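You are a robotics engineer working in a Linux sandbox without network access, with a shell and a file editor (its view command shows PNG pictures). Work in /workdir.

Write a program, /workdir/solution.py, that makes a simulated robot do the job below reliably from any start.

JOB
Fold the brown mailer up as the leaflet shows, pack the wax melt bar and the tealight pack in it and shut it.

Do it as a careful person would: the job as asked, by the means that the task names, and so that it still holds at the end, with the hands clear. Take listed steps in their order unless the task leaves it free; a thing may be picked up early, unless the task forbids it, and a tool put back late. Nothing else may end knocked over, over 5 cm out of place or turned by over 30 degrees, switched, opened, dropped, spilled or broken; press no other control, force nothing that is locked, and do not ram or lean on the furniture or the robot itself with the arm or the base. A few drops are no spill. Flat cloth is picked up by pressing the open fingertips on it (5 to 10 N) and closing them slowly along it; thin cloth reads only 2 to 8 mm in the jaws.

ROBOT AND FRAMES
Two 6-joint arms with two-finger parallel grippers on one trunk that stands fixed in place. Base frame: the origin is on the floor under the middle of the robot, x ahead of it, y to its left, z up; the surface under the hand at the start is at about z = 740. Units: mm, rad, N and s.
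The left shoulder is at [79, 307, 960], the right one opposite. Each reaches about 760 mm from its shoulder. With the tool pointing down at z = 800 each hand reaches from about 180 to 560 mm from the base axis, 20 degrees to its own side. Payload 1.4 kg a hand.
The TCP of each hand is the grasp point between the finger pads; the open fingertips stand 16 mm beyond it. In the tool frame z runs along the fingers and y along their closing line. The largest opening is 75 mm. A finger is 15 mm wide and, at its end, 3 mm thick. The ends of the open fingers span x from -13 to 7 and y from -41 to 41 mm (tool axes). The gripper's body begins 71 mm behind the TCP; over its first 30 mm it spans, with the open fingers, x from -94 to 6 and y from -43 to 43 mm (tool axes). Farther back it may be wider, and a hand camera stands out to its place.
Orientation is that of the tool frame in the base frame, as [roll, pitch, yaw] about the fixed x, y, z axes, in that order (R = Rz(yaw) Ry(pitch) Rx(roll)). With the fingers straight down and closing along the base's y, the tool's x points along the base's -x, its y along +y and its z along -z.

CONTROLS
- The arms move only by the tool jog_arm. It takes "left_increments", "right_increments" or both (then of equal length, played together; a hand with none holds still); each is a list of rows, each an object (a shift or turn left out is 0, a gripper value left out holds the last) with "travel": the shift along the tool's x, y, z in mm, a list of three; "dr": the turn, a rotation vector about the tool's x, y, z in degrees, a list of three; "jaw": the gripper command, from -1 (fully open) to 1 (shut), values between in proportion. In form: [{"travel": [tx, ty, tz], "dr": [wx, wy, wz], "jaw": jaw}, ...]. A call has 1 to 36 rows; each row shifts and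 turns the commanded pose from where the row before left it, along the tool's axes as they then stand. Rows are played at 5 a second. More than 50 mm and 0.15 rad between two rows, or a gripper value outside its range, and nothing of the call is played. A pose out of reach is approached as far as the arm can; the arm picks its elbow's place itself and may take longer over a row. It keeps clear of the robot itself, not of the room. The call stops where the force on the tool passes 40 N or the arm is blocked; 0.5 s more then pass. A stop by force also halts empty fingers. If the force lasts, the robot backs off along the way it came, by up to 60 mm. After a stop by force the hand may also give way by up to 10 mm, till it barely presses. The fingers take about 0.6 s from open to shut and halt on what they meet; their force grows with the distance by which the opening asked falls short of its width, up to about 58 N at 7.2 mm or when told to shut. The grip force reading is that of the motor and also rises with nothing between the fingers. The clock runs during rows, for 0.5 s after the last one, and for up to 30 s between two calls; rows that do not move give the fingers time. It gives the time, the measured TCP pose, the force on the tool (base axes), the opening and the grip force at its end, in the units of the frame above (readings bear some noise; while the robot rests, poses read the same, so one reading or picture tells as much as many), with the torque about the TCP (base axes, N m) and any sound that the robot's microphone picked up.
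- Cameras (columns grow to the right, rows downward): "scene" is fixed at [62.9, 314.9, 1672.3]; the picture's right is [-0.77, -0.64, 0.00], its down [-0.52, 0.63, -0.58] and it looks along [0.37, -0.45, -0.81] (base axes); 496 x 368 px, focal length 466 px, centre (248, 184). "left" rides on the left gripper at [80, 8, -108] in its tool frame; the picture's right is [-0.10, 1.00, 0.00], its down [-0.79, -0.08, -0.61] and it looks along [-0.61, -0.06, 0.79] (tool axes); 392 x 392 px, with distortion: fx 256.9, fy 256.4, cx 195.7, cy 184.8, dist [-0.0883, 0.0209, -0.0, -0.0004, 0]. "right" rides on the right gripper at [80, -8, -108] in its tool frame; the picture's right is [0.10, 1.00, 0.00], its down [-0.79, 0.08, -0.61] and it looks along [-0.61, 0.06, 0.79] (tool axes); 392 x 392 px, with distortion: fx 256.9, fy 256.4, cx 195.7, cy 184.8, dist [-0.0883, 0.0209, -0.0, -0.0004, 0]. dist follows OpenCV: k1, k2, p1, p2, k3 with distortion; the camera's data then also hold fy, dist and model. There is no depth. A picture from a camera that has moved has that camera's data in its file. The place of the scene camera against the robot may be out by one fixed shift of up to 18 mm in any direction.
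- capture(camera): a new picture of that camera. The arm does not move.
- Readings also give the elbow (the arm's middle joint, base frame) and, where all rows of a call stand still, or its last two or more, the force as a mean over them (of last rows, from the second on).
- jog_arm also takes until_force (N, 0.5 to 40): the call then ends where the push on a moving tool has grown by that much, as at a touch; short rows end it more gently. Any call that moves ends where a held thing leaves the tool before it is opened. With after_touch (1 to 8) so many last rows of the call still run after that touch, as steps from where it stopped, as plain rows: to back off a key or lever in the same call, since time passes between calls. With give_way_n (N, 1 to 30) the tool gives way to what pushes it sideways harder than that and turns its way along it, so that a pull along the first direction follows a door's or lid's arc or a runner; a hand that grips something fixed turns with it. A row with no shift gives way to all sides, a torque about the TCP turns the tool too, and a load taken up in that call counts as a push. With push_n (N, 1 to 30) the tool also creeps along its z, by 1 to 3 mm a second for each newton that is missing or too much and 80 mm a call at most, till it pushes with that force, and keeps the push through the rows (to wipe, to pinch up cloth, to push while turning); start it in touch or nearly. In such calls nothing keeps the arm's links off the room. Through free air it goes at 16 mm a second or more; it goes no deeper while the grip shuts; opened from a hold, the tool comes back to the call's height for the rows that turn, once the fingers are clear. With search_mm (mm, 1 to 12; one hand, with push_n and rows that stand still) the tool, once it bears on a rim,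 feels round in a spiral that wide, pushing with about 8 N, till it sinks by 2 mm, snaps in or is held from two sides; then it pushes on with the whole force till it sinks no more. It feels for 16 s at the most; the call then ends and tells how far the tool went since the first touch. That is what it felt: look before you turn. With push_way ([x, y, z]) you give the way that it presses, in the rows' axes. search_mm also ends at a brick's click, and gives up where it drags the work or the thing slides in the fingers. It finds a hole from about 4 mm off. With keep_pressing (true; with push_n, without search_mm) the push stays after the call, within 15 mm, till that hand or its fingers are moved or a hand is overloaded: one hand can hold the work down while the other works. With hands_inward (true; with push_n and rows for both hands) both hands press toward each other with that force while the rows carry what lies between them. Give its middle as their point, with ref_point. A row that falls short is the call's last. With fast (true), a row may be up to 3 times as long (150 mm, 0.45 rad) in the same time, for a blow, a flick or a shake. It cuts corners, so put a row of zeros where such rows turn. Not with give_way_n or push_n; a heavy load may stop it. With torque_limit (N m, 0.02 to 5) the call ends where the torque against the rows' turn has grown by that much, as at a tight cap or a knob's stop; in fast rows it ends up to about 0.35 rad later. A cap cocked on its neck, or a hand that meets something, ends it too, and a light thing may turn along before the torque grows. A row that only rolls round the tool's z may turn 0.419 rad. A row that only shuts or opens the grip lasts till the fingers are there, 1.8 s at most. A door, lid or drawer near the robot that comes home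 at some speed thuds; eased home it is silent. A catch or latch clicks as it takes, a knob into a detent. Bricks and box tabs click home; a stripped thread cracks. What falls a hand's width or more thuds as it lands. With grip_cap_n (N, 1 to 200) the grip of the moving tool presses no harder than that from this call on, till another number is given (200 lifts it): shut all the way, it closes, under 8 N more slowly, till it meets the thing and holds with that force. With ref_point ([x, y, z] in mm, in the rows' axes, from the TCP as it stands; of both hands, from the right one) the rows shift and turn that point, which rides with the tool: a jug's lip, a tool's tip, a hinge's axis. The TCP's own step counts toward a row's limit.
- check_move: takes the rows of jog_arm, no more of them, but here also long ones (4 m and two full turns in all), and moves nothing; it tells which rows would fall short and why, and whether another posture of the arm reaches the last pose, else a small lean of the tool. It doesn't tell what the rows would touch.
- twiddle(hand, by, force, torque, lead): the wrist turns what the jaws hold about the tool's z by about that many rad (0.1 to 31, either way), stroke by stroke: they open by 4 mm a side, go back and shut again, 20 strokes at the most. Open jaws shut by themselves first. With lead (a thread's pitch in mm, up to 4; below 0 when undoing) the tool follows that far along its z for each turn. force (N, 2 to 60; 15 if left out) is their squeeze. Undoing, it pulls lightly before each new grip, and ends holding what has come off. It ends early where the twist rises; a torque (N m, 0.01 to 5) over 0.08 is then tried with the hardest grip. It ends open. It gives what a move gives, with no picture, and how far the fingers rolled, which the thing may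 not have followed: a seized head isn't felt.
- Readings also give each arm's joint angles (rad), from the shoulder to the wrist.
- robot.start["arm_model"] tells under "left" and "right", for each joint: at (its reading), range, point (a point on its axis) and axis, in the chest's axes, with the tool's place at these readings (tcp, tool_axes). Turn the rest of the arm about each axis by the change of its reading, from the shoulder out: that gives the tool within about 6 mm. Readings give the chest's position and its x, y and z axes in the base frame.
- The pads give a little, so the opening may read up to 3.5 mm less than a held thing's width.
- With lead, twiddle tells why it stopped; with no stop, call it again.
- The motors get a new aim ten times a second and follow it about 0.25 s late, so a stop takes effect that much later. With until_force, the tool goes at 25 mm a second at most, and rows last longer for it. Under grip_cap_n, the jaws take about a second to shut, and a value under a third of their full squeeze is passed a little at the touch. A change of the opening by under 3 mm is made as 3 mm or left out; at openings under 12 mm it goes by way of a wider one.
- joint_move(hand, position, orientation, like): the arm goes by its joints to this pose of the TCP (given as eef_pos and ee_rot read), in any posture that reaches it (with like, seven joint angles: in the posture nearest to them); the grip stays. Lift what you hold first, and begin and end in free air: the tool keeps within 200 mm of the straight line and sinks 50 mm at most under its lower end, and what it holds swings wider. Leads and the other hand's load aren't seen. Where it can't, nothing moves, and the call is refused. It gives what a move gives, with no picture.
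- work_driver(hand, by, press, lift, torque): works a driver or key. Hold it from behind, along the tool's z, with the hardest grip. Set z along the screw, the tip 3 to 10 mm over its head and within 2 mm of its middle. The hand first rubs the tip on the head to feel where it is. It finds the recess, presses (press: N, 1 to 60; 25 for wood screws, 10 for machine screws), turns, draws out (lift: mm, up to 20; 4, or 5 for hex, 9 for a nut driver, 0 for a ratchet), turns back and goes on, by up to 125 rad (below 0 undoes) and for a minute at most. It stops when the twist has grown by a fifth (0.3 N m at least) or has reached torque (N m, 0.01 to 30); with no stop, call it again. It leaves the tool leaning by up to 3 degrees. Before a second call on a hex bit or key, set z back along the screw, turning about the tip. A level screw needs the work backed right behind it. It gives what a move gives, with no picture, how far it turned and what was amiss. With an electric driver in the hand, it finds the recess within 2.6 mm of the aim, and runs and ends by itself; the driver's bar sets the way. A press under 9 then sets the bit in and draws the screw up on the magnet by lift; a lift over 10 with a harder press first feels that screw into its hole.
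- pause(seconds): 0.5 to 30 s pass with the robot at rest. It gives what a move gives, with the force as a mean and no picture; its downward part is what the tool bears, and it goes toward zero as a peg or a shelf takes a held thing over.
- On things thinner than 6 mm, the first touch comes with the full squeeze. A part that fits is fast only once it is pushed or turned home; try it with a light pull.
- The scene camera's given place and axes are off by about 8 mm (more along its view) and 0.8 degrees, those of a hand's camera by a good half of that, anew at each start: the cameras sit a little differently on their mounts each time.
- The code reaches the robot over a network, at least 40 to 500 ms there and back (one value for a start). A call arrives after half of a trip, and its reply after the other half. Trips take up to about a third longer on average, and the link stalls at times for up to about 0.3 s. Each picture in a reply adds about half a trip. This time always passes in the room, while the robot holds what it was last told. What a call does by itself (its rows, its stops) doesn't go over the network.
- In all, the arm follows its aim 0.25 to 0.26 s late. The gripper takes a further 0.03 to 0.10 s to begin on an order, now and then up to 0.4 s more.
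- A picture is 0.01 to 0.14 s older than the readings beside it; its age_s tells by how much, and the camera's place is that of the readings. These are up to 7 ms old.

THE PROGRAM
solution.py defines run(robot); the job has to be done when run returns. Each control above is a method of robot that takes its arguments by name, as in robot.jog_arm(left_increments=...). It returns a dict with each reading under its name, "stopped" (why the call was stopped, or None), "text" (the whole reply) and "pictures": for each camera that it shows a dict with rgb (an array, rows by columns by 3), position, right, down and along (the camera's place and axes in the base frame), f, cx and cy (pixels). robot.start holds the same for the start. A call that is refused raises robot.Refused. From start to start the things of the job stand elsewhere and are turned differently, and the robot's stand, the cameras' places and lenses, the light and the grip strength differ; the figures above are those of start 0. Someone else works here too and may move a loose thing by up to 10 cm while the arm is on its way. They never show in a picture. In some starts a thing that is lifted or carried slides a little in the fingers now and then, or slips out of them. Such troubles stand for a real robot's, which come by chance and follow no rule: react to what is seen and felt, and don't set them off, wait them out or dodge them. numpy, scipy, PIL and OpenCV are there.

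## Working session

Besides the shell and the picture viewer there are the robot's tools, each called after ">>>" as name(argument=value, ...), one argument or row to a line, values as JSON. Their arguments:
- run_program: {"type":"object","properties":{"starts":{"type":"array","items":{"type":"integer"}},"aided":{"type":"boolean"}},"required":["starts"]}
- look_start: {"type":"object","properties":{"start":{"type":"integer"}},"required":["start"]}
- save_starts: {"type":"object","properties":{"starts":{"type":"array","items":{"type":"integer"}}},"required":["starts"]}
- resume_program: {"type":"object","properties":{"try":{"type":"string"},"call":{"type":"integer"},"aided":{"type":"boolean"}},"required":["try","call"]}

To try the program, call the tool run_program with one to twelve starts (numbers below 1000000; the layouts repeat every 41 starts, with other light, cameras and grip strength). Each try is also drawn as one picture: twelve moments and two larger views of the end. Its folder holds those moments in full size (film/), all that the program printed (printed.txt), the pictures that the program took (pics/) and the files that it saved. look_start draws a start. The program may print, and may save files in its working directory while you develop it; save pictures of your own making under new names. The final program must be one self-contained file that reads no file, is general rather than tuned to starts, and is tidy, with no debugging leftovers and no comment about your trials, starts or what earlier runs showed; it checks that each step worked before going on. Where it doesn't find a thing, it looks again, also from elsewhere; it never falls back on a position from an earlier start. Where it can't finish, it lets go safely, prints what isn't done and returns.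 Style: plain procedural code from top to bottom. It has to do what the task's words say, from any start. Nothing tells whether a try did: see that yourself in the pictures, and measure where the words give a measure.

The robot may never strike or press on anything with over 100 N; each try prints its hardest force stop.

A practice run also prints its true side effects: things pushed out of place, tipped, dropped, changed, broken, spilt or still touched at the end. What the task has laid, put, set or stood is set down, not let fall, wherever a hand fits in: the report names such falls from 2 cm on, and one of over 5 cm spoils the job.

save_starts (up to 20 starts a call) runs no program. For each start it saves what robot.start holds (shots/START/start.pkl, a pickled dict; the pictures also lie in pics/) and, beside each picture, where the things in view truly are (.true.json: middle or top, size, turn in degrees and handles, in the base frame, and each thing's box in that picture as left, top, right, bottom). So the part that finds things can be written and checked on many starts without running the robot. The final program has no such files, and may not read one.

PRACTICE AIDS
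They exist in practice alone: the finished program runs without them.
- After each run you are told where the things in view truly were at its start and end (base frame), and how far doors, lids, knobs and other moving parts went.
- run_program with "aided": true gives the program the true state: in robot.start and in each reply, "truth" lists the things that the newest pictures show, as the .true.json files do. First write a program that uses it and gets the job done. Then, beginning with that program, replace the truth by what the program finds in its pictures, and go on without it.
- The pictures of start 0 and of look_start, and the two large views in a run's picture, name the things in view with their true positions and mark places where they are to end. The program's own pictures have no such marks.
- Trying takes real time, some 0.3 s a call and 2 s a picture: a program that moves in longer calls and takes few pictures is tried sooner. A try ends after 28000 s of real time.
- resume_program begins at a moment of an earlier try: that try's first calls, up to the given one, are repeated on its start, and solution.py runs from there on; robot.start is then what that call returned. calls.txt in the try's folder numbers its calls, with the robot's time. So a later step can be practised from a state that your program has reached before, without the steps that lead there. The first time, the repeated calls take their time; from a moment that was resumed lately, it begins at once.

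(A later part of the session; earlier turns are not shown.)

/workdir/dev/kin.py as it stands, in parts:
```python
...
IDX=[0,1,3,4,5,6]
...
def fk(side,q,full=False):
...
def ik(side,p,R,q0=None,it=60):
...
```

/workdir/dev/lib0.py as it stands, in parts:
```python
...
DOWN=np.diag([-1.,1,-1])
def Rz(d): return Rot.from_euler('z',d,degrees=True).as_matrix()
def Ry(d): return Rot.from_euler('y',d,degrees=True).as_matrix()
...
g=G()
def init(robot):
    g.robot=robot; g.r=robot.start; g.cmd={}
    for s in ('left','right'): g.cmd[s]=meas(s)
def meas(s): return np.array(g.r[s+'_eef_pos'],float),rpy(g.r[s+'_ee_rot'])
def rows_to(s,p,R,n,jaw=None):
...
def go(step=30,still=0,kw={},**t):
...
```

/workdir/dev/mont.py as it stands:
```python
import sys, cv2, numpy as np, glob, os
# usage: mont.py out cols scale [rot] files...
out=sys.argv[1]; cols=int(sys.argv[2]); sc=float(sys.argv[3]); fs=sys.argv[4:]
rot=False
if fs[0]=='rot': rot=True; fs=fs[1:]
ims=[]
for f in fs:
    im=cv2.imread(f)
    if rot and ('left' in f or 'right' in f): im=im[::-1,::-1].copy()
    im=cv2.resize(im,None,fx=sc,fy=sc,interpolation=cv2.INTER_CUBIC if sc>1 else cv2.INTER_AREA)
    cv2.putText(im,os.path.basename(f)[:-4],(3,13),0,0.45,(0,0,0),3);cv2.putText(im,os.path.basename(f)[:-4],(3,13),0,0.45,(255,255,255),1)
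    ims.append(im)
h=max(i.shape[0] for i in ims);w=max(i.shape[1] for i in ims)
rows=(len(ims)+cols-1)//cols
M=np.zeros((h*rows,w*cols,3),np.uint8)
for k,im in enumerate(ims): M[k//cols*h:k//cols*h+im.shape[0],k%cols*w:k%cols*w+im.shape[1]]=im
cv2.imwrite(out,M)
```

View /workdir/v/m.png

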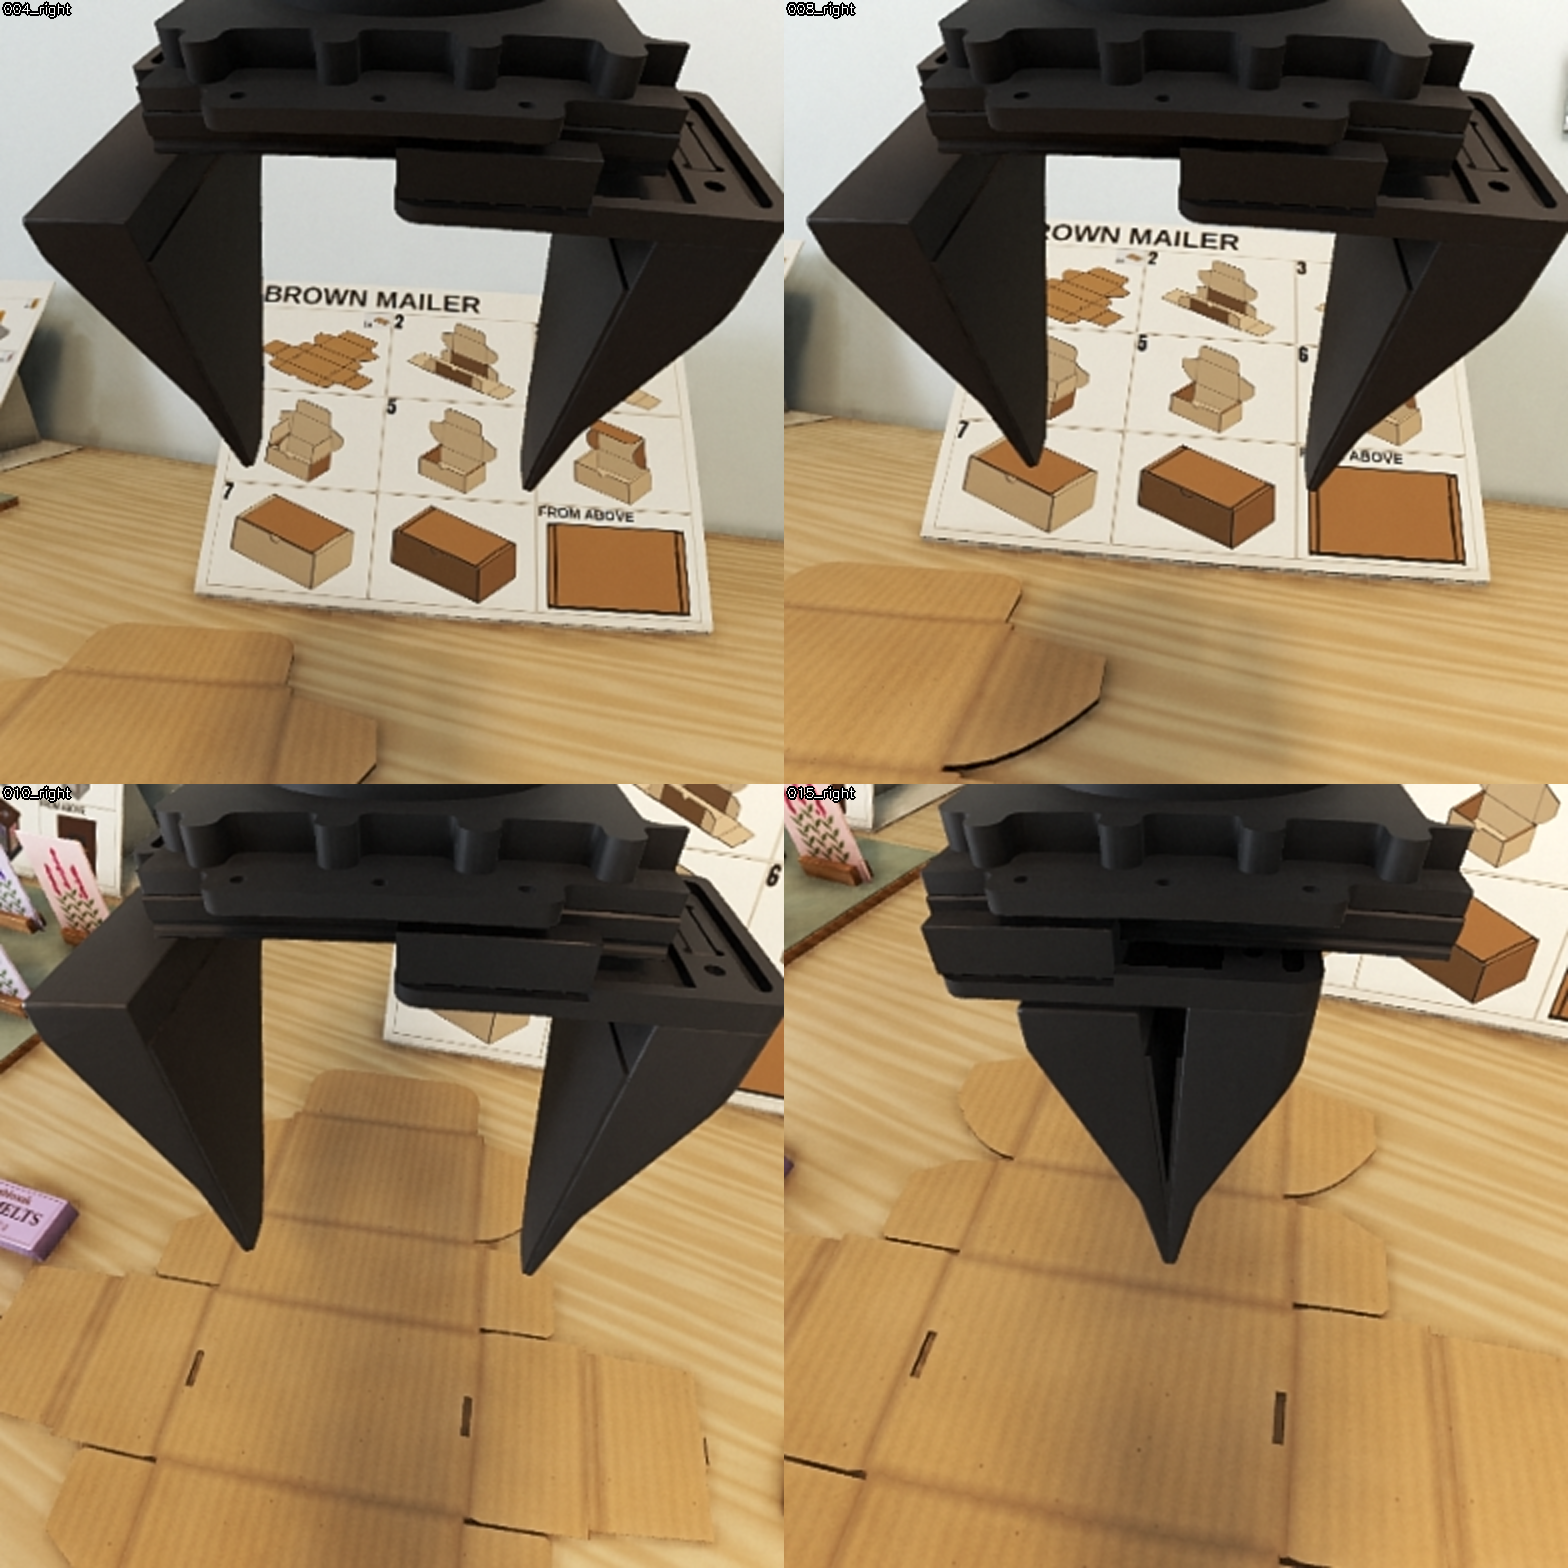

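```bash
cd /workdir/dev; cat > e2.py <<'E'
def cap(c):
    r=g.robot.capture(camera=c); return r['pictures'][c]
def run(robot):
    init(robot)
    go(right=([560,-230,980],Rz(10)@Ry(-65)@DOWN),left=([300,350,980],Rz(-10)@DOWN))
    go(right=([620,-230,1000],Rz(10)@Ry(-50)@DOWN)); cap('right')
    go(right=([620,-300,1000],Rz(10)@Ry(-50)@DOWN)); cap('right')
    go(right=([620,-150,1000],Rz(10)@Ry(-50)@DOWN)); cap('right')
    go(right=([500,-150,950],Rz(10)@Ry(-20)@DOWN))
    for p in [[480,-230,830],[480,-100,830],[400,-230,830],[400,-100,830]]:
        go(right=(p,Rz(20)@Ry(-3)@DOWN),still=3); cap('right')
    go(right=([560,-130,800],Rz(20)@Ry(-25)@DOWN),still=3); cap('right')
    go(right=([610,-60,800],Rz(20)@Ry(-35)@DOWN),still=3); cap('right')
    go(right=([400,-100,900],Rz(0)@DOWN),still=3)
    go(left=([400,120,900],Rz(-90)@Ry(-40)@DOWN),still=3); cap('left')
    go(right=([400,-100,900],Rz(0)@DOWN,1),still=4); cap('left')
    go(right=([400,-100,900],Rz(90)@DOWN,1),still=4); cap('left')
    go(right=([400,-100,900],Rz(90)@DOWN,-1),still=4); cap('left')
    cap('scene')
E
cat lib0.py e2.py > ../solution.py
```

```text
(no output)
```

>>> run_program(
  starts=[0],
)

```text
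start 0: the program ran to its end; ended at 43 s after 30 calls; force stops 0; side effects: none; picture: runs/005_start0/film.png
truly, at the start (base frame, mm): brown mailer middle [413.0, -96.0, 741.0], turned -75.0 degrees; wax melt bar middle [420.0, 176.0, 749.0], turned -83.0 degrees; brown mailer inside top [417.0, -95.0, 743.0], turned -75.0 degrees; tealight pack middle [465.0, -420.0, 749.0], turned -99.0 degrees; brown mailer right front ear middle [362.0, -221.0, 741.0], turned to -0.0 degrees (shut 90.0, open 0.0); brown mailer right inner wall middle [462.0, -278.0, 741.0], turned to -0.0 degrees (shut 90.0, open 0.0); brown mailer right wall top middle [454.0, -245.0, 741.0], turned to -0.0 degrees (shut 90.0, open 0.0); brown mailer right outer wall middle [444.0, -212.0, 741.0], turned to -0.0 degrees (shut 90.0, open 0.0); brown mailer right back ear middle [520.0, -178.0, 741.0], turned to 0.0 degrees (shut 90.0, open 0.0); brown mailer front wall middle [333.0, -118.0, 741.0], turned to 0.0 degrees (shut 90.0, open 0.0); brown mailer back wall middle [493.0, -74.0, 741.0], turned to -0.0 degrees (shut 90.0, open 0.0); lavender pane middle [603.0, 370.0, 807.0], turned -90.0 degrees; brown mailer right lid wing middle [598.0, -150.0, 741.0], turned to 0.0 degrees (shut 90.0, open 0.0); heather pane middle [603.0, 495.0, 807.0], turned -90.0 degrees; brown mailer left front ear middle [306.0, -13.0, 741.0], turned to -0.0 degrees (shut 90.0, open 0.0); brown mailer lid middle [572.0, -53.0, 741.0], turned to -0.0 degrees (shut 90.0, open 0.0)
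truly, at the end (base frame, mm): brown mailer middle [413.0, -96.0, 741.0], turned -75.0 degrees; wax melt bar middle [420.0, 176.0, 749.0], turned -83.0 degrees; brown mailer inside top [417.0, -95.0, 743.0], turned -75.0 degrees; tealight pack middle [465.0, -420.0, 749.0], turned -99.0 degrees; brown mailer front wall middle [333.0, -118.0, 741.0], turned to 0.0 degrees (shut 90.0, open 0.0); brown mailer left inner wall middle [364.0, 86.0, 741.0], turned to -0.0 degrees (shut 90.0, open 0.0); brown mailer left wall top middle [373.0, 54.0, 741.0], turned to -0.0 degrees (shut 90.0, open 0.0); brown mailer back wall middle [493.0, -74.0, 741.0], turned to -0.0 degrees (shut 90.0, open 0.0); brown mailer right outer wall middle [444.0, -212.0, 741.0], turned to -0.0 degrees (shut 90.0, open 0.0); brown mailer right front ear middle [362.0, -221.0, 741.0], turned to -0.0 degrees (shut 90.0, open 0.0); brown mailer left outer wall middle [382.0, 20.0, 741.0], turned to -0.0 degrees (shut 90.0, open 0.0); brown mailer left back ear middle [464.0, 29.0, 741.0], turned to 0.0 degrees (shut 90.0, open 0.0); brown mailer left front ear middle [306.0, -13.0, 741.0], turned to -0.0 degrees (shut 90.0, open 0.0); brown mailer right back ear middle [520.0, -178.0, 741.0], turned to 0.0 degrees (shut 90.0, open 0.0); brown mailer right wall top middle [454.0, -245.0, 741.0], turned to -0.0 degrees (shut 90.0, open 0.0); brown mailer lid middle [572.0, -53.0, 741.0], turned to -0.0 degrees (shut 90.0, open 0.0)
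truly, parts that move: brown mailer right front ear turns from 90 (shut) to 0 (open) degrees: -0 at the start, -0 to -0 on the way, -0 at the end; brown mailer right inner wall turns from 90 (shut) to 0 (open) degrees: -0 at the start, -0 to -0 on the way, -0 at the end; brown mailer right wall top turns from 90 (shut) to 0 (open) degrees: -0 at the start, -0 to -0 on the way, -0 at the end; brown mailer right outer wall turns from 90 (shut) to 0 (open) degrees: -0 at the start, -0 to -0 on the way, -0 at the end; brown mailer right back ear turns from 90 (shut) to 0 (open) degrees: 0 at the start, 0 to 0 on the way, 0 at the end; brown mailer front wall turns from 90 (shut) to 0 (open) degrees: 0 at the start, 0 to 0 on the way, 0 at the end; brown mailer back wall turns from 90 (shut) to 0 (open) degrees: -0 at the start, -0 to -0 on the way, -0 at the end; brown mailer right lid wing turns from 90 (shut) to 0 (open) degrees: 0 at the start, 0 to 0 on the way, 0 at the end
t=2.5 right cmd [ 560. -230.  980.] err [-4.3 -3.9  5.3] rot [-0.6  1.2 -0.5] F [0.0, -0.4, 3.0] op 74.9 
t=2.5 left cmd [300. 350. 980.] err [-1.1  1.4 -7.1] rot [-0.1  1.4 -0.1] F [-0.2, 0.7, -3.8] op 74.9 
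t=3.8 right cmd [ 620. -230. 1000.] err [ 8.4  2.5 18.6] rot [ 0.7 -4.8 -0.4] F [-7.4, -1.5, -1.7] op 74.9 
t=5.6 right cmd [ 620. -300. 1000.] err [ 1.2 -2.9  5.9] rot [-0.3 -1.1 -1.6] F [-4.6, -0.5, -1.3] op 74.9 
t=7.7 right cmd [ 620. -150. 1000.] err [-1.3  2.7  6.4] rot [ 0.4 -1.2  1.9] F [-10.6, -2.6, -3.1] op 74.9 
t=9.7 right cmd [ 500. -150.  950.] err [ 9.1 -0.9  9.1] rot [ 0.3 -3.2  0.5] F [-1.5, -1.6, -0.1] op 74.9 
t=12.0 right cmd [ 480. -230.  830.] err [ 3.3 -0.1  7.4] rot [-0.4 -0.9 -0.5] F [-1.0, 1.0, 1.2] op 74.9 
t=14.7 right cmd [ 480. -100.  830.] err [-1.4  1.7  6.3] rot [ 0.5 -0.8  0.7] F [-12.1, -5.4, -0.1] op 74.9 
t=17.5 right cmd [ 400. -230.  830.] err [-0.5 -1.2 -6.3] rot [-0.8  1.2 -0.5] F [5.6, 1.1, -2.2] op 74.9 
t=20.1 right cmd [ 400. -100.  830.] err [-1.6  0.2  1.9] rot [ 0.6 -0.4  0.7] F [-6.9, -3.3, -0.6] op 74.9 
t=23.0 right cmd [ 560. -130.  800.] err [-5.2 -2.3  4.4] rot [-0.5  0.  -0.4] F [-9.8, -1.8, 1.7] op 74.9 
t=25.2 right cmd [610. -60. 800.] err [-3.4 -0.5  4.5] rot [0.1 0.2 0.8] F [-9.0, -4.1, 1.2] op 74.9 
t=28.4 right cmd [ 400. -100.  900.] err [ 5.6 -3.3 -8.5] rot [-0.8 -0.1  0.4] F [7.3, 2.5, 0.7] op 74.9 
t=32.2 left cmd [400. 120. 900.] err [-4.7  6.4  1. ] rot [0.9 0.4 1.1] F [-5.5, 1.9, -0.1] op 74.9 
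t=34.8 right cmd [ 400. -100.  900.] err [ 5.  -2.9 -8.5] rot [-0.8 -0.   0.3] F [7.6, 4.3, 0.0] op 0.0 
t=39.4 right cmd [ 400. -100.  900.] err [ 1.  -3.8 -7.8] rot [-1.3  0.9 -0.7] F [7.4, 5.0, 1.1] op 0.0 
t=41.8 right cmd [ 400. -100.  900.] err [ 1.2 -3.7 -7.8] rot [-1.3  0.8 -0.6] F [6.8, 4.4, 0.1] op 74.9
```

```bash
cd /workdir/dev; P=../runs/005_start0/pics; ls $P/*.png | xargs -n1 basename | tr '\n' ' '; F=($(ls $P/*right.png)); python3 - <<E
import cv2,numpy as np
fs="${F[1]} ${F[2]} ${F[3]}".split()
ims=[cv2.resize(cv2.imread(f)[::-1,::-1][70:330,90:330],None,fx=2.2,fy=2.2,interpolation=cv2.INTER_CUBIC) for f in fs]
cv2.imwrite('../v/m.png',np.hstack(ims))
E
L=($(ls $P/*left.png)); python3 mont.py ../v/m2.png 2 1.8 rot ${L[@]:1}
```

```text
000_left.png 000_right.png 000_scene.png 003_right.png 006_right.png 008_right.png 012_right.png 014_right.png 017_right.png 019_right.png 022_right.png 024_right.png 028_left.png 031_left.png 033_left.png 036_left.png 037_scene.png 
```

View /workdir/v/m.png

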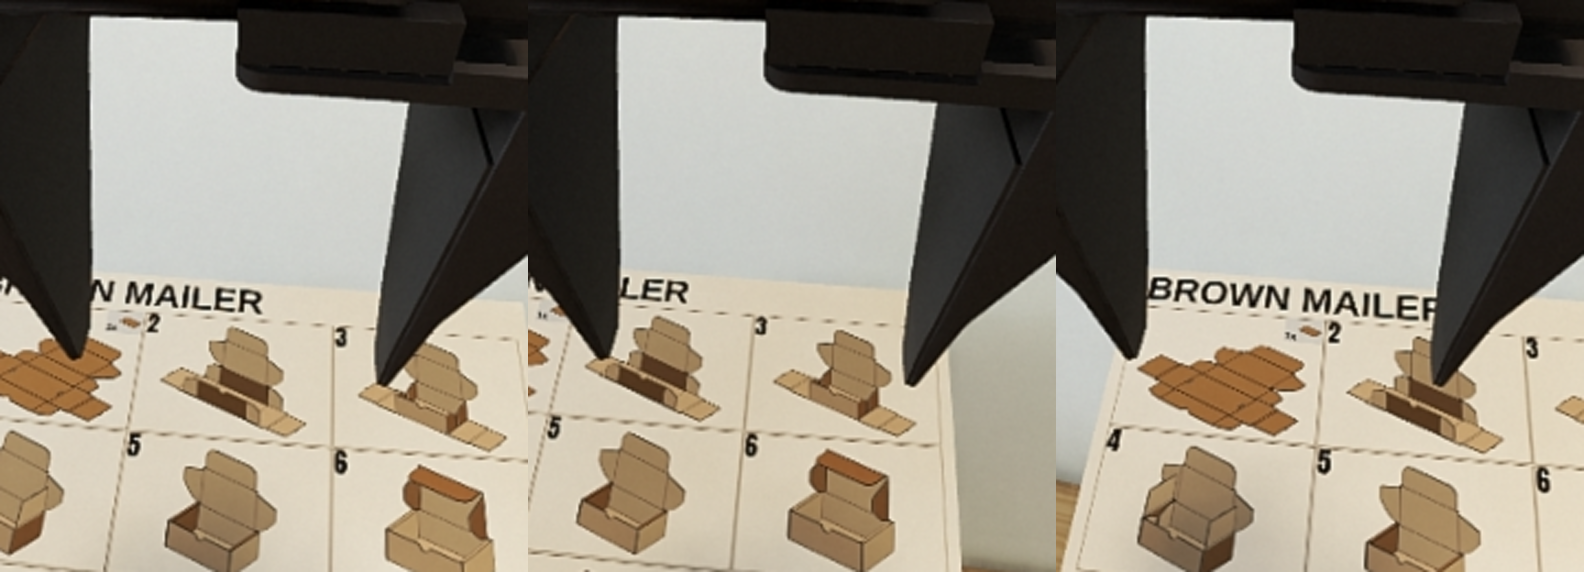

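View /workdir/v/m2.png

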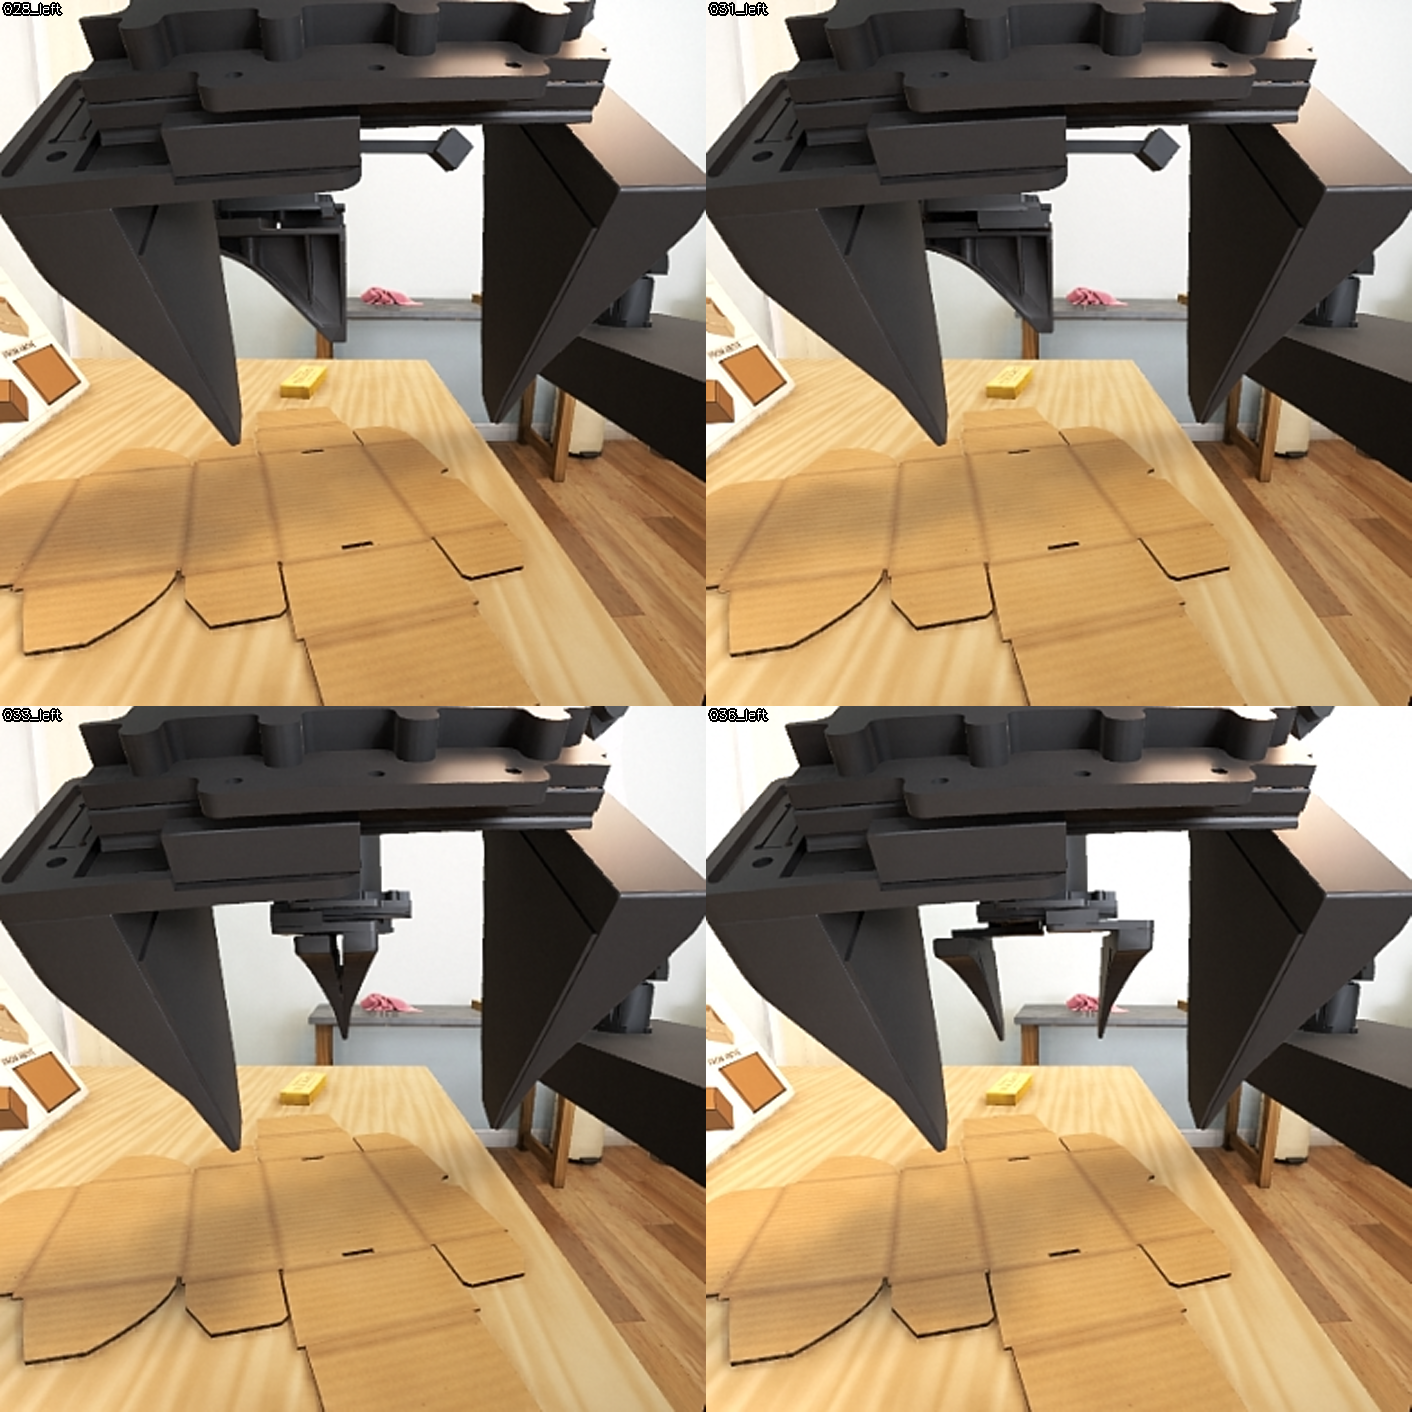

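```bash
cd /workdir/dev; cat > vis0.py <<'E'
import numpy as np, cv2, json
from scipy.spatial.transform import Rotation as Rot
def load(f):
    c=json.load(open(f[:-4]+'.json')); c['rgb']=cv2.imread(f)[:,:,::-1].copy()
    for k in ('position','right','down','along'): c[k]=np.array(c[k],float)
    return c
def camRt(c):
    R=np.array([c['right'],c['down'],c['along']]); u,_,v=np.linalg.svd(R); return (u@v).T,np.array(c['position'],float)
def proj(c,P,R=None,t=None):
    if R is None: R,t=camRt(c)
    q=(np.asarray(P,float)-t)@R; z=np.maximum(q[...,2],1e-3); x=q[...,0]/z; y=q[...,1]/z
    if 'dist' in c:
        k1,k2,p1,p2,k3=c['dist']; r2=np.minimum(x*x+y*y,2.0); d=1+k1*r2+k2*r2*r2+k3*r2**3
        x,y=x*d+2*p1*x*y+p2*(r2+2*x*x),y*d+p1*(r2+2*y*y)+2*p2*x*y
    return np.stack([c['f']*x+c['cx'],c.get('fy',c['f'])*y+c['cy']],-1)
def ortho(c,B,b,xr,yr,s,R=None,t=None):
    X,Y=np.meshgrid(np.arange(xr[0],xr[1],1/s),np.arange(yr[1],yr[0],-1/s))
    P=np.stack([X,Y,0*X],-1)@B.T+b
    uv=proj(c,P,R,t).astype(np.float32)
    return cv2.remap(c['rgb'],uv[...,0],uv[...,1],cv2.INTER_CUBIC)
E
cat > t1.py <<'E'
from vis0 import *
B=Rot.from_euler('z',-75,degrees=True).as_matrix(); b=np.array([413,-96,743.])
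ims=[]
for f in ['012','014','017','019','022','024']:
    c=load(f'../runs/005_start0/pics/{f}_right.png')
    im=ortho(c,B,b,(-240,240),(-130,290),1.1)[:,:,::-1].copy()
    T=lambda x,y:(int((x+240)*1.1),int((290-y)*1.1))
    for x in (-158.2,-151.3,-88.2,88.2,151.3,158.2): cv2.line(im,T(x,-51),T(x,51),(255,0,0))
    for y in (-51.5,51.5,114.5,214.1): cv2.line(im,T(-85,y),T(85,y),(255,0,0))
    ims.append(im)
cv2.imwrite('../v/m.png',np.vstack([np.hstack(ims[:3]),np.hstack(ims[3:])]))
E
python3 t1.py
```

```text
(no output)
```

View /workdir/v/m.png

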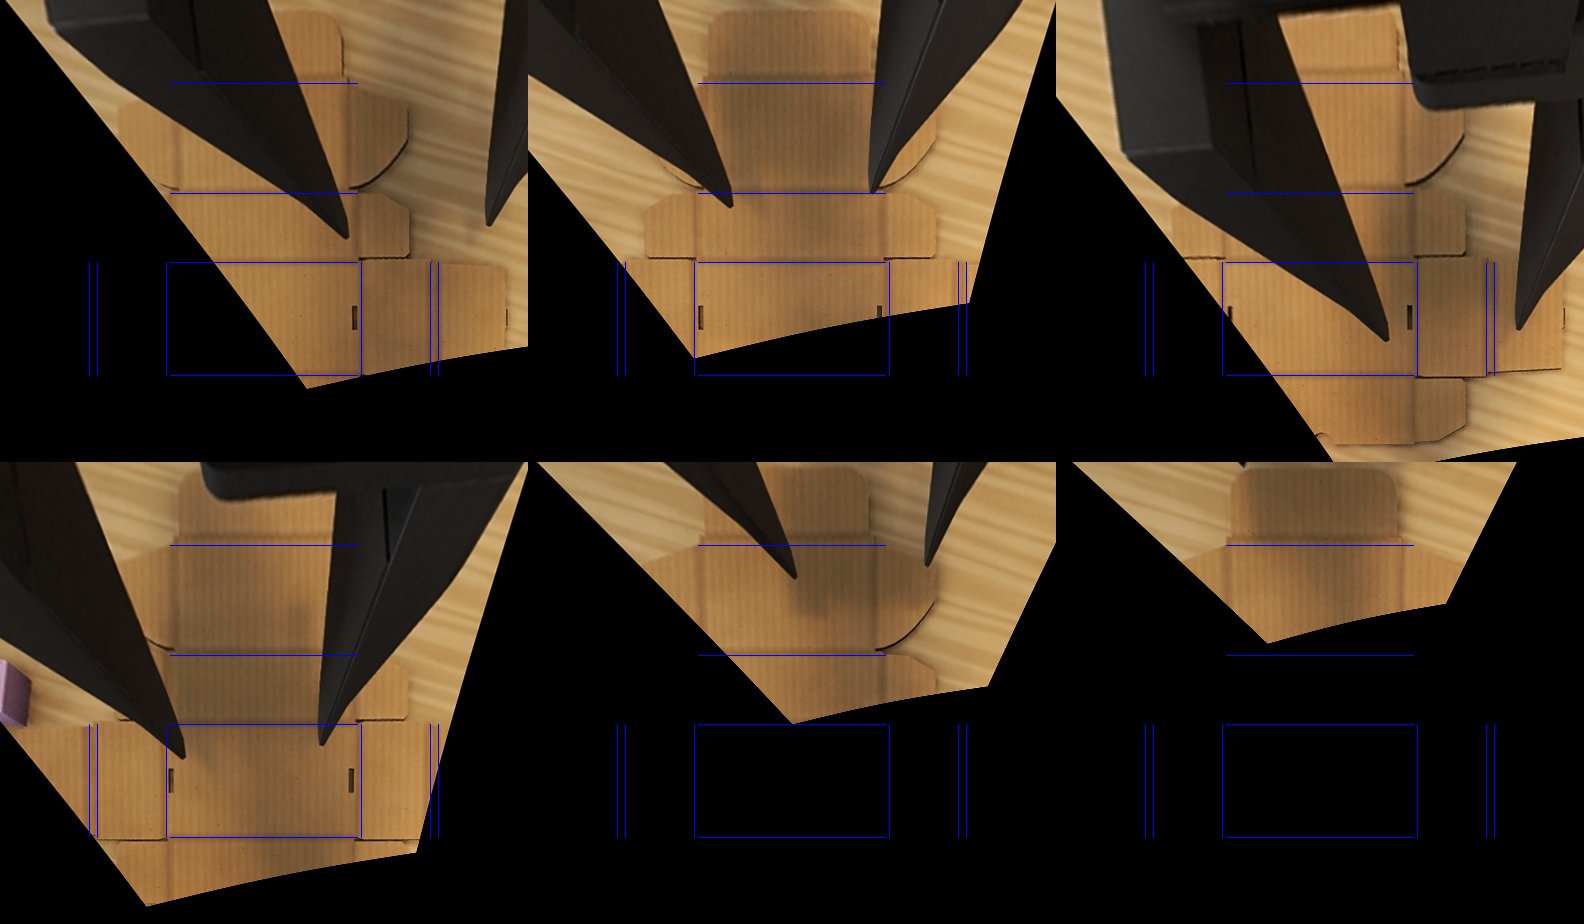

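```bash
cd /workdir/dev; cat > t1.py <<'E'
from vis0 import *
B=Rot.from_euler('z',-75,degrees=True).as_matrix(); b=np.array([413,-96,743.])
ims=[];s=3.2
for f,yr in [('017',(-130,130)),('012',(30,290))]:
    c=load(f'../runs/005_start0/pics/{f}_right.png')
    im=ortho(c,B,b,(-10,235),yr,s)[:,:,::-1].copy()
    T=lambda x,y:(int((x+10)*s),int((yr[1]-y)*s))
    for x in range(0,235,10):
        for y in range(yr[0],yr[1],10): cv2.circle(im,T(x,y),2 if x%50==0 and y%50==0 else 0,(255,0,0),-1)
    for y in range(yr[0],yr[1],10):
        if y%50==0: cv2.putText(im,str(y),T(-8,y),0,0.4,(255,255,255))
    for x in range(0,235,50): cv2.putText(im,str(x),T(x,yr[0]+3),0,0.4,(255,255,255))
    ims.append(im)
cv2.imwrite('../v/m.png',np.hstack(ims))
E
python3 t1.py
```

```text
(no output)
```

View /workdir/v/m.png

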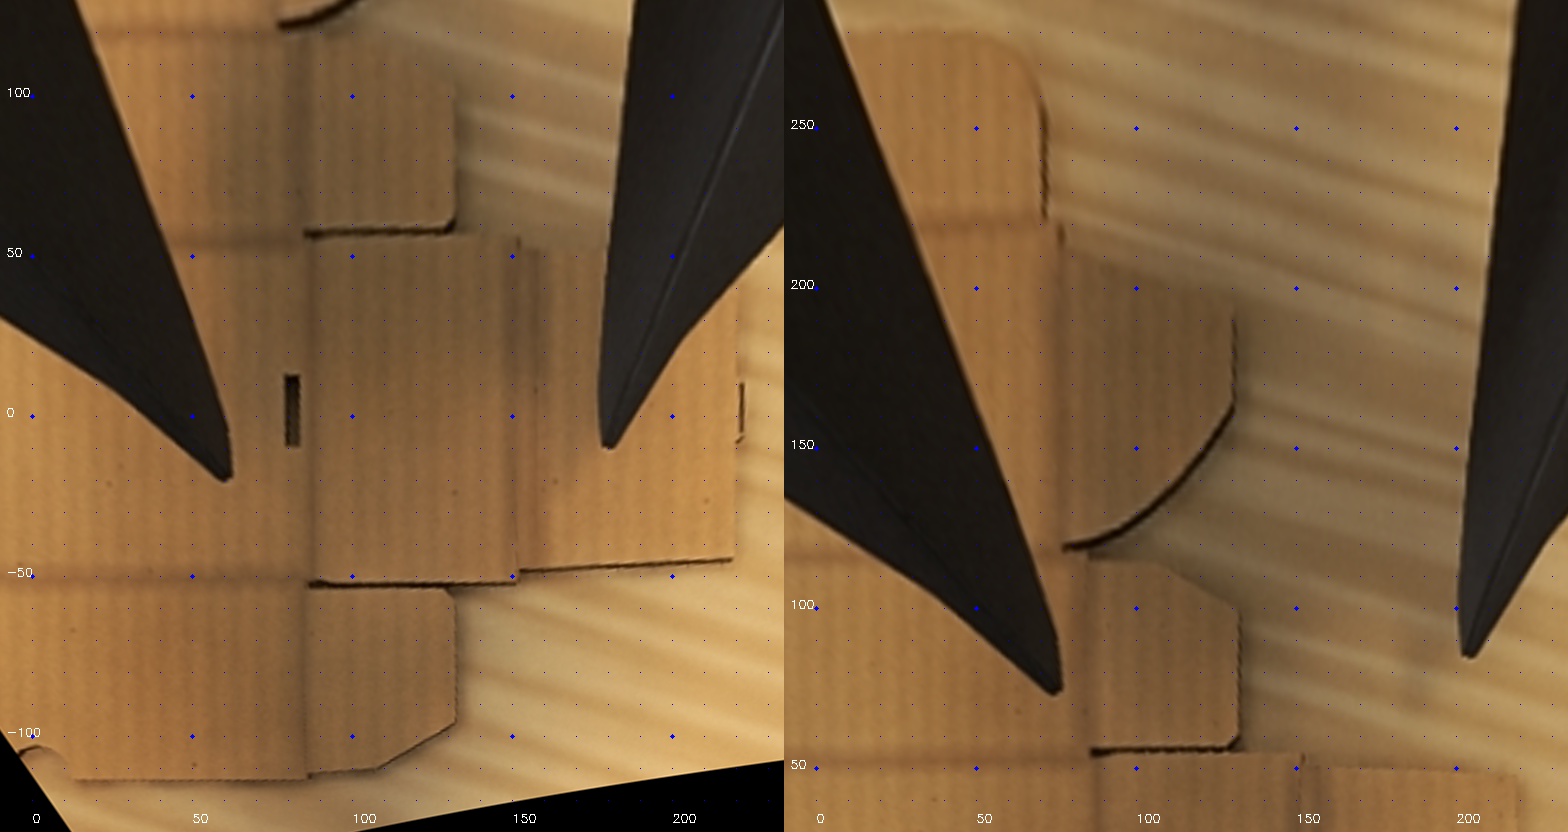

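```bash
cd /workdir/dev; cat > e3.py <<'E'
def run(robot):
    init(robot)
    rng=np.random.default_rng(1); log=[]
    def rec(tag):
        log.append(dict(tag=tag,t=g.r['time_s'],cmd=dict(g.cmd),r={k:v for k,v in g.r.items() if k not in('truth','pictures','text')}))
    global show
    show=lambda s:None
    rec('start')
    C={'right':(np.array([350,-180,850.]),Rz(40)@Ry(-20)@DOWN),'left':(np.array([350,180,850.]),Rz(-40)@Ry(-20)@DOWN)}
    go(**C); rec('c')
    for k in range(3):
        g.r=robot.pause(seconds=1); rec('pause')
    for ax in range(3):
        for sg,n in ((1,8),(-1,12)):
            for i in range(n):
                t={}
                for s in C:
                    p,R=g.cmd[s]; p=p.copy(); p[ax]+=3*sg; t[s]=(p,R)
                go(**t); rec(f'ax{ax}')
    for k in range(50):
        t={s:(C[s][0]+rng.uniform(-1,1,3)*[70,40,40],Rot.from_rotvec(rng.normal(0,0.12,3)).as_matrix()@C[s][1]) for s in C}
        go(step=10 if k%2 else 30,**t); rec('rand')
        if k%5==0:
            g.r=robot.pause(seconds=2); rec('pause')
    pickle.dump(dict(log=log,am=robot.start['arm_model']),open('log.pkl','wb'))
E
cat lib0.py e3.py > ../solution.py
```

```text
(no output)
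```

>>> run_program(
  starts=[9,20],
  aided=true,
)

```text
start 9: the program ran to its end; ended at 209 s after 124 calls; force stops 0; side effects: none; picture: runs/006_start9/film.png
truly, at the start (base frame, mm): brown mailer middle [360.0, -29.0, 741.0], turned -89.0 degrees; wax melt bar middle [401.0, 260.0, 749.0], turned -82.0 degrees; brown mailer inside top [364.0, -29.0, 743.0], turned -89.0 degrees; tealight pack middle [421.0, -362.0, 749.0], turned -75.0 degrees; brown mailer left front ear middle [277.0, 77.0, 741.0], turned to -0.0 degrees (shut 90.0, open 0.0); brown mailer front wall middle [277.0, -30.0, 741.0], turned to 0.0 degrees (shut 90.0, open 0.0); brown mailer left outer wall middle [359.0, 91.0, 741.0], turned to -0.0 degrees (shut 90.0, open 0.0); brown mailer left wall top middle [358.0, 126.0, 741.0], turned to -0.0 degrees (shut 90.0, open 0.0); brown mailer left inner wall middle [358.0, 159.0, 741.0], turned to -0.0 degrees (shut 90.0, open 0.0); brown mailer left back ear middle [440.0, 79.0, 741.0], turned to 0.0 degrees (shut 90.0, open 0.0); brown mailer right front ear middle [280.0, -138.0, 741.0], turned to -0.0 degrees (shut 90.0, open 0.0); brown mailer back wall middle [443.0, -28.0, 741.0], turned to -0.0 degrees (shut 90.0, open 0.0); brown mailer right outer wall middle [362.0, -149.0, 741.0], turned to -0.0 degrees (shut 90.0, open 0.0); brown mailer left lid wing middle [523.0, 73.0, 741.0], turned to 0.0 degrees (shut 90.0, open 0.0); brown mailer right wall top middle [362.0, -184.0, 741.0], turned to -0.0 degrees (shut 90.0, open 0.0); brown mailer right back ear middle [443.0, -136.0, 741.0], turned to 0.0 degrees (shut 90.0, open 0.0)
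truly, at the end (base frame, mm): brown mailer middle [360.0, -29.0, 741.0], turned -89.0 degrees; wax melt bar middle [401.0, 260.0, 749.0], turned -82.0 degrees; brown mailer inside top [364.0, -29.0, 743.0], turned -89.0 degrees; tealight pack middle [421.0, -362.0, 749.0], turned -75.0 degrees; brown mailer left inner wall middle [358.0, 159.0, 741.0], turned to -0.0 degrees (shut 90.0, open 0.0); brown mailer left wall top middle [358.0, 126.0, 741.0], turned to -0.0 degrees (shut 90.0, open 0.0); brown mailer left outer wall middle [359.0, 91.0, 741.0], turned to -0.0 degrees (shut 90.0, open 0.0); brown mailer right front ear middle [280.0, -138.0, 741.0], turned to -0.0 degrees (shut 90.0, open 0.0); brown mailer right outer wall middle [362.0, -149.0, 741.0], turned to -0.0 degrees (shut 90.0, open 0.0); brown mailer left front ear middle [277.0, 77.0, 741.0], turned to -0.0 degrees (shut 90.0, open 0.0); brown mailer right wall top middle [362.0, -184.0, 741.0], turned to -0.0 degrees (shut 90.0, open 0.0); brown mailer right inner wall middle [362.0, -218.0, 741.0], turned to -0.0 degrees (shut 90.0, open 0.0); brown mailer left back ear middle [440.0, 79.0, 741.0], turned to 0.0 degrees (shut 90.0, open 0.0); brown mailer front wall middle [277.0, -30.0, 741.0], turned to 0.0 degrees (shut 90.0, open 0.0); brown mailer right back ear middle [443.0, -136.0, 741.0], turned to 0.0 degrees (shut 90.0, open 0.0); brown mailer back wall middle [443.0, -28.0, 741.0], turned to -0.0 degrees (shut 90.0, open 0.0)
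truly, parts that move: brown mailer left front ear turns from 90 (shut) to 0 (open) degrees: -0 at the start, -0 to -0 on the way, -0 at the end; brown mailer front wall turns from 90 (shut) to 0 (open) degrees: 0 at the start, 0 to 0 on the way, 0 at the end; brown mailer left outer wall turns from 90 (shut) to 0 (open) degrees: -0 at the start, -0 to -0 on the way, -0 at the end; brown mailer left wall top turns from 90 (shut) to 0 (open) degrees: -0 at the start, -0 to -0 on the way, -0 at the end; brown mailer left inner wall turns from 90 (shut) to 0 (open) degrees: -0 at the start, -0 to -0 on the way, -0 at the end; brown mailer left back ear turns from 90 (shut) to 0 (open) degrees: 0 at the start, 0 to 0 on the way, 0 at the end; brown mailer right front ear turns from 90 (shut) to 0 (open) degrees: -0 at the start, -0 to -0 on the way, -0 at the end; brown mailer back wall turns from 90 (shut) to 0 (open) degrees: -0 at the start, -0 to -0 on the way, -0 at the end

start 20: the program ran to its end; ended at 191 s after 124 calls; force stops 0; side effects: none; picture: runs/006_start20/film.png
truly, at the start (base frame, mm): brown mailer middle [351.0, -59.0, 741.0], turned -84.0 degrees; wax melt bar middle [424.0, 264.0, 749.0], turned -85.0 degrees; brown mailer inside top [355.0, -58.0, 743.0], turned -84.0 degrees; tealight pack middle [427.0, -384.0, 749.0], turned -90.0 degrees; brown mailer left inner wall middle [331.0, 129.0, 741.0], turned to -0.0 degrees (shut 90.0, open 0.0); brown mailer left wall top middle [334.0, 95.0, 741.0], turned to -0.0 degrees (shut 90.0, open 0.0); brown mailer left outer wall middle [338.0, 61.0, 741.0], turned to -0.0 degrees (shut 90.0, open 0.0); brown mailer left front ear middle [258.0, 40.0, 741.0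], turned to -0.0 degrees (shut 90.0, open 0.0); brown mailer left back ear middle [420.0, 57.0, 741.0], turned to 0.0 degrees (shut 90.0, open 0.0); brown mailer right wall top middle [368.0, -212.0, 741.0], turned to -0.0 degrees (shut 90.0, open 0.0); brown mailer right inner wall middle [371.0, -246.0, 741.0], turned to -0.0 degrees (shut 90.0, open 0.0); brown mailer right outer wall middle [364.0, -178.0, 741.0], turned to -0.0 degrees (shut 90.0, open 0.0); brown mailer right front ear middle [281.0, -174.0, 741.0], turned to -0.0 degrees (shut 90.0, open 0.0); brown mailer right back ear middle [444.0, -157.0, 741.0], turned to 0.0 degrees (shut 90.0, open 0.0); brown mailer front wall middle [269.0, -67.0, 741.0], turned to 0.0 degrees (shut 90.0, open 0.0); brown mailer left lid wing middle [504.0, 59.0, 741.0], turned to 0.0 degrees (shut 90.0, open 0.0)
truly, at the end (base frame, mm): brown mailer middle [351.0, -59.0, 741.0], turned -84.0 degrees; wax melt bar middle [424.0, 264.0, 749.0], turned -85.0 degrees; brown mailer inside top [355.0, -58.0, 743.0], turned -84.0 degrees; tealight pack middle [427.0, -384.0, 749.0], turned -90.0 degrees; brown mailer left inner wall middle [331.0, 129.0, 741.0], turned to -0.0 degrees (shut 90.0, open 0.0); brown mailer left wall top middle [334.0, 95.0, 741.0], turned to -0.0 degrees (shut 90.0, open 0.0); brown mailer right front ear middle [281.0, -174.0, 741.0], turned to -0.0 degrees (shut 90.0, open 0.0); brown mailer right outer wall middle [364.0, -178.0, 741.0], turned to -0.0 degrees (shut 90.0, open 0.0); brown mailer left outer wall middle [338.0, 61.0, 741.0], turned to -0.0 degrees (shut 90.0, open 0.0); brown mailer front wall middle [269.0, -67.0, 741.0], turned to 0.0 degrees (shut 90.0, open 0.0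); brown mailer right wall top middle [368.0, -212.0, 741.0], turned to -0.0 degrees (shut 90.0, open 0.0); brown mailer left back ear middle [420.0, 57.0, 741.0], turned to 0.0 degrees (shut 90.0, open 0.0); brown mailer right inner wall middle [371.0, -246.0, 741.0], turned to -0.0 degrees (shut 90.0, open 0.0); brown mailer left front ear middle [258.0, 40.0, 741.0], turned to -0.0 degrees (shut 90.0, open 0.0); brown mailer right back ear middle [444.0, -157.0, 741.0], turned to 0.0 degrees (shut 90.0, open 0.0); brown mailer back wall middle [434.0, -50.0, 741.0], turned to -0.0 degrees (shut 90.0, open 0.0)
truly, parts that move: brown mailer left inner wall turns from 90 (shut) to 0 (open) degrees: -0 at the start, -0 to -0 on the way, -0 at the end; brown mailer left wall top turns from 90 (shut) to 0 (open) degrees: -0 at the start, -0 to -0 on the way, -0 at the end; brown mailer left outer wall turns from 90 (shut) to 0 (open) degrees: -0 at the start, -0 to -0 on the way, -0 at the end; brown mailer left front ear turns from 90 (shut) to 0 (open) degrees: -0 at the start, -0 to -0 on the way, -0 at the end; brown mailer left back ear turns from 90 (shut) to 0 (open) degrees: 0 at the start, 0 to 0 on the way, 0 at the end; brown mailer right wall top turns from 90 (shut) to 0 (open) degrees: -0 at the start, -0 to -0 on the way, -0 at the end; brown mailer right inner wall turns from 90 (shut) to 0 (open) degrees: -0 at the start, -0 to -0 on the way, -0 at the end; brown mailer right outer wall turns from 90 (shut) to 0 (open) degrees: -0 at the start, -0 to -0 on the way, -0 at the end
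```

```bash
cd /workdir/runs; ls; ls 00[67]*
```

```text
002_start1
004_start0
005_start0
006_start20
006_start9
006_start20:
calls.txt
film
film.png
log.pkl
pics
printed.txt
solution.py

006_start9:
calls.txt
film
film.png
log.pkl
pics
printed.txt
solution.py
```

```bash
cd /workdir/dev; cat > t2.py <<'E'
import kin, pickle, numpy as np
from kin import *
import matplotlib; matplotlib.use('Agg'); import matplotlib.pyplot as plt
fig,ax=plt.subplots(6,4,figsize=(18,13))
col=0
for run in ['006_start9','006_start20']:
    L=pickle.load(open(f'../runs/{run}/log.pkl','rb')); kin.AM=L['am']; L=L['log']
    for s in ['left','right']:
        qm=np.array([[l['r'][s+'_joint angles'][i] for i in IDX] for l in L])
        fe=np.array([fk(s,q)[0]-l['r'][s+'_eef_pos'] for q,l in zip(qm,L)])
        qr=np.array([ik(s,np.array(l['r'][s+'_eef_pos']),Rot.from_euler('xyz',l['r'][s+'_ee_rot']).as_matrix(),q)[0] for q,l in zip(qm,L)])
        qc=np.array([ik(s,*l['cmd'][s],q)[0] for q,l in zip(qm,L)])
        print(run,s,'fk err',fe.mean(0).round(2),fe.std(0).round(2),(qr-qm).std(0).round(4))
        for j in range(6):
            ax[j,col].plot(np.degrees(qc-qr)[:,j],'.-'); d=np.diff(qc[:,j],prepend=qc[0,j]); ax[j,col].plot(np.clip(np.degrees(d),-1,1),'r.',ms=3); ax[j,col].grid()
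        col+=1
plt.tight_layout(); plt.savefig('../v/m.png',dpi=85)
E
python3 t2.py
```

```text
Traceback (most recent call last):
  File "/workdir/dev/t2.py", line 3, in <module>
    import matplotlib; matplotlib.use('Agg'); import matplotlib.pyplot as plt
    ^^^^^^^^^^^^^^^^^
ModuleNotFoundError: No module named 'matplotlib'
```

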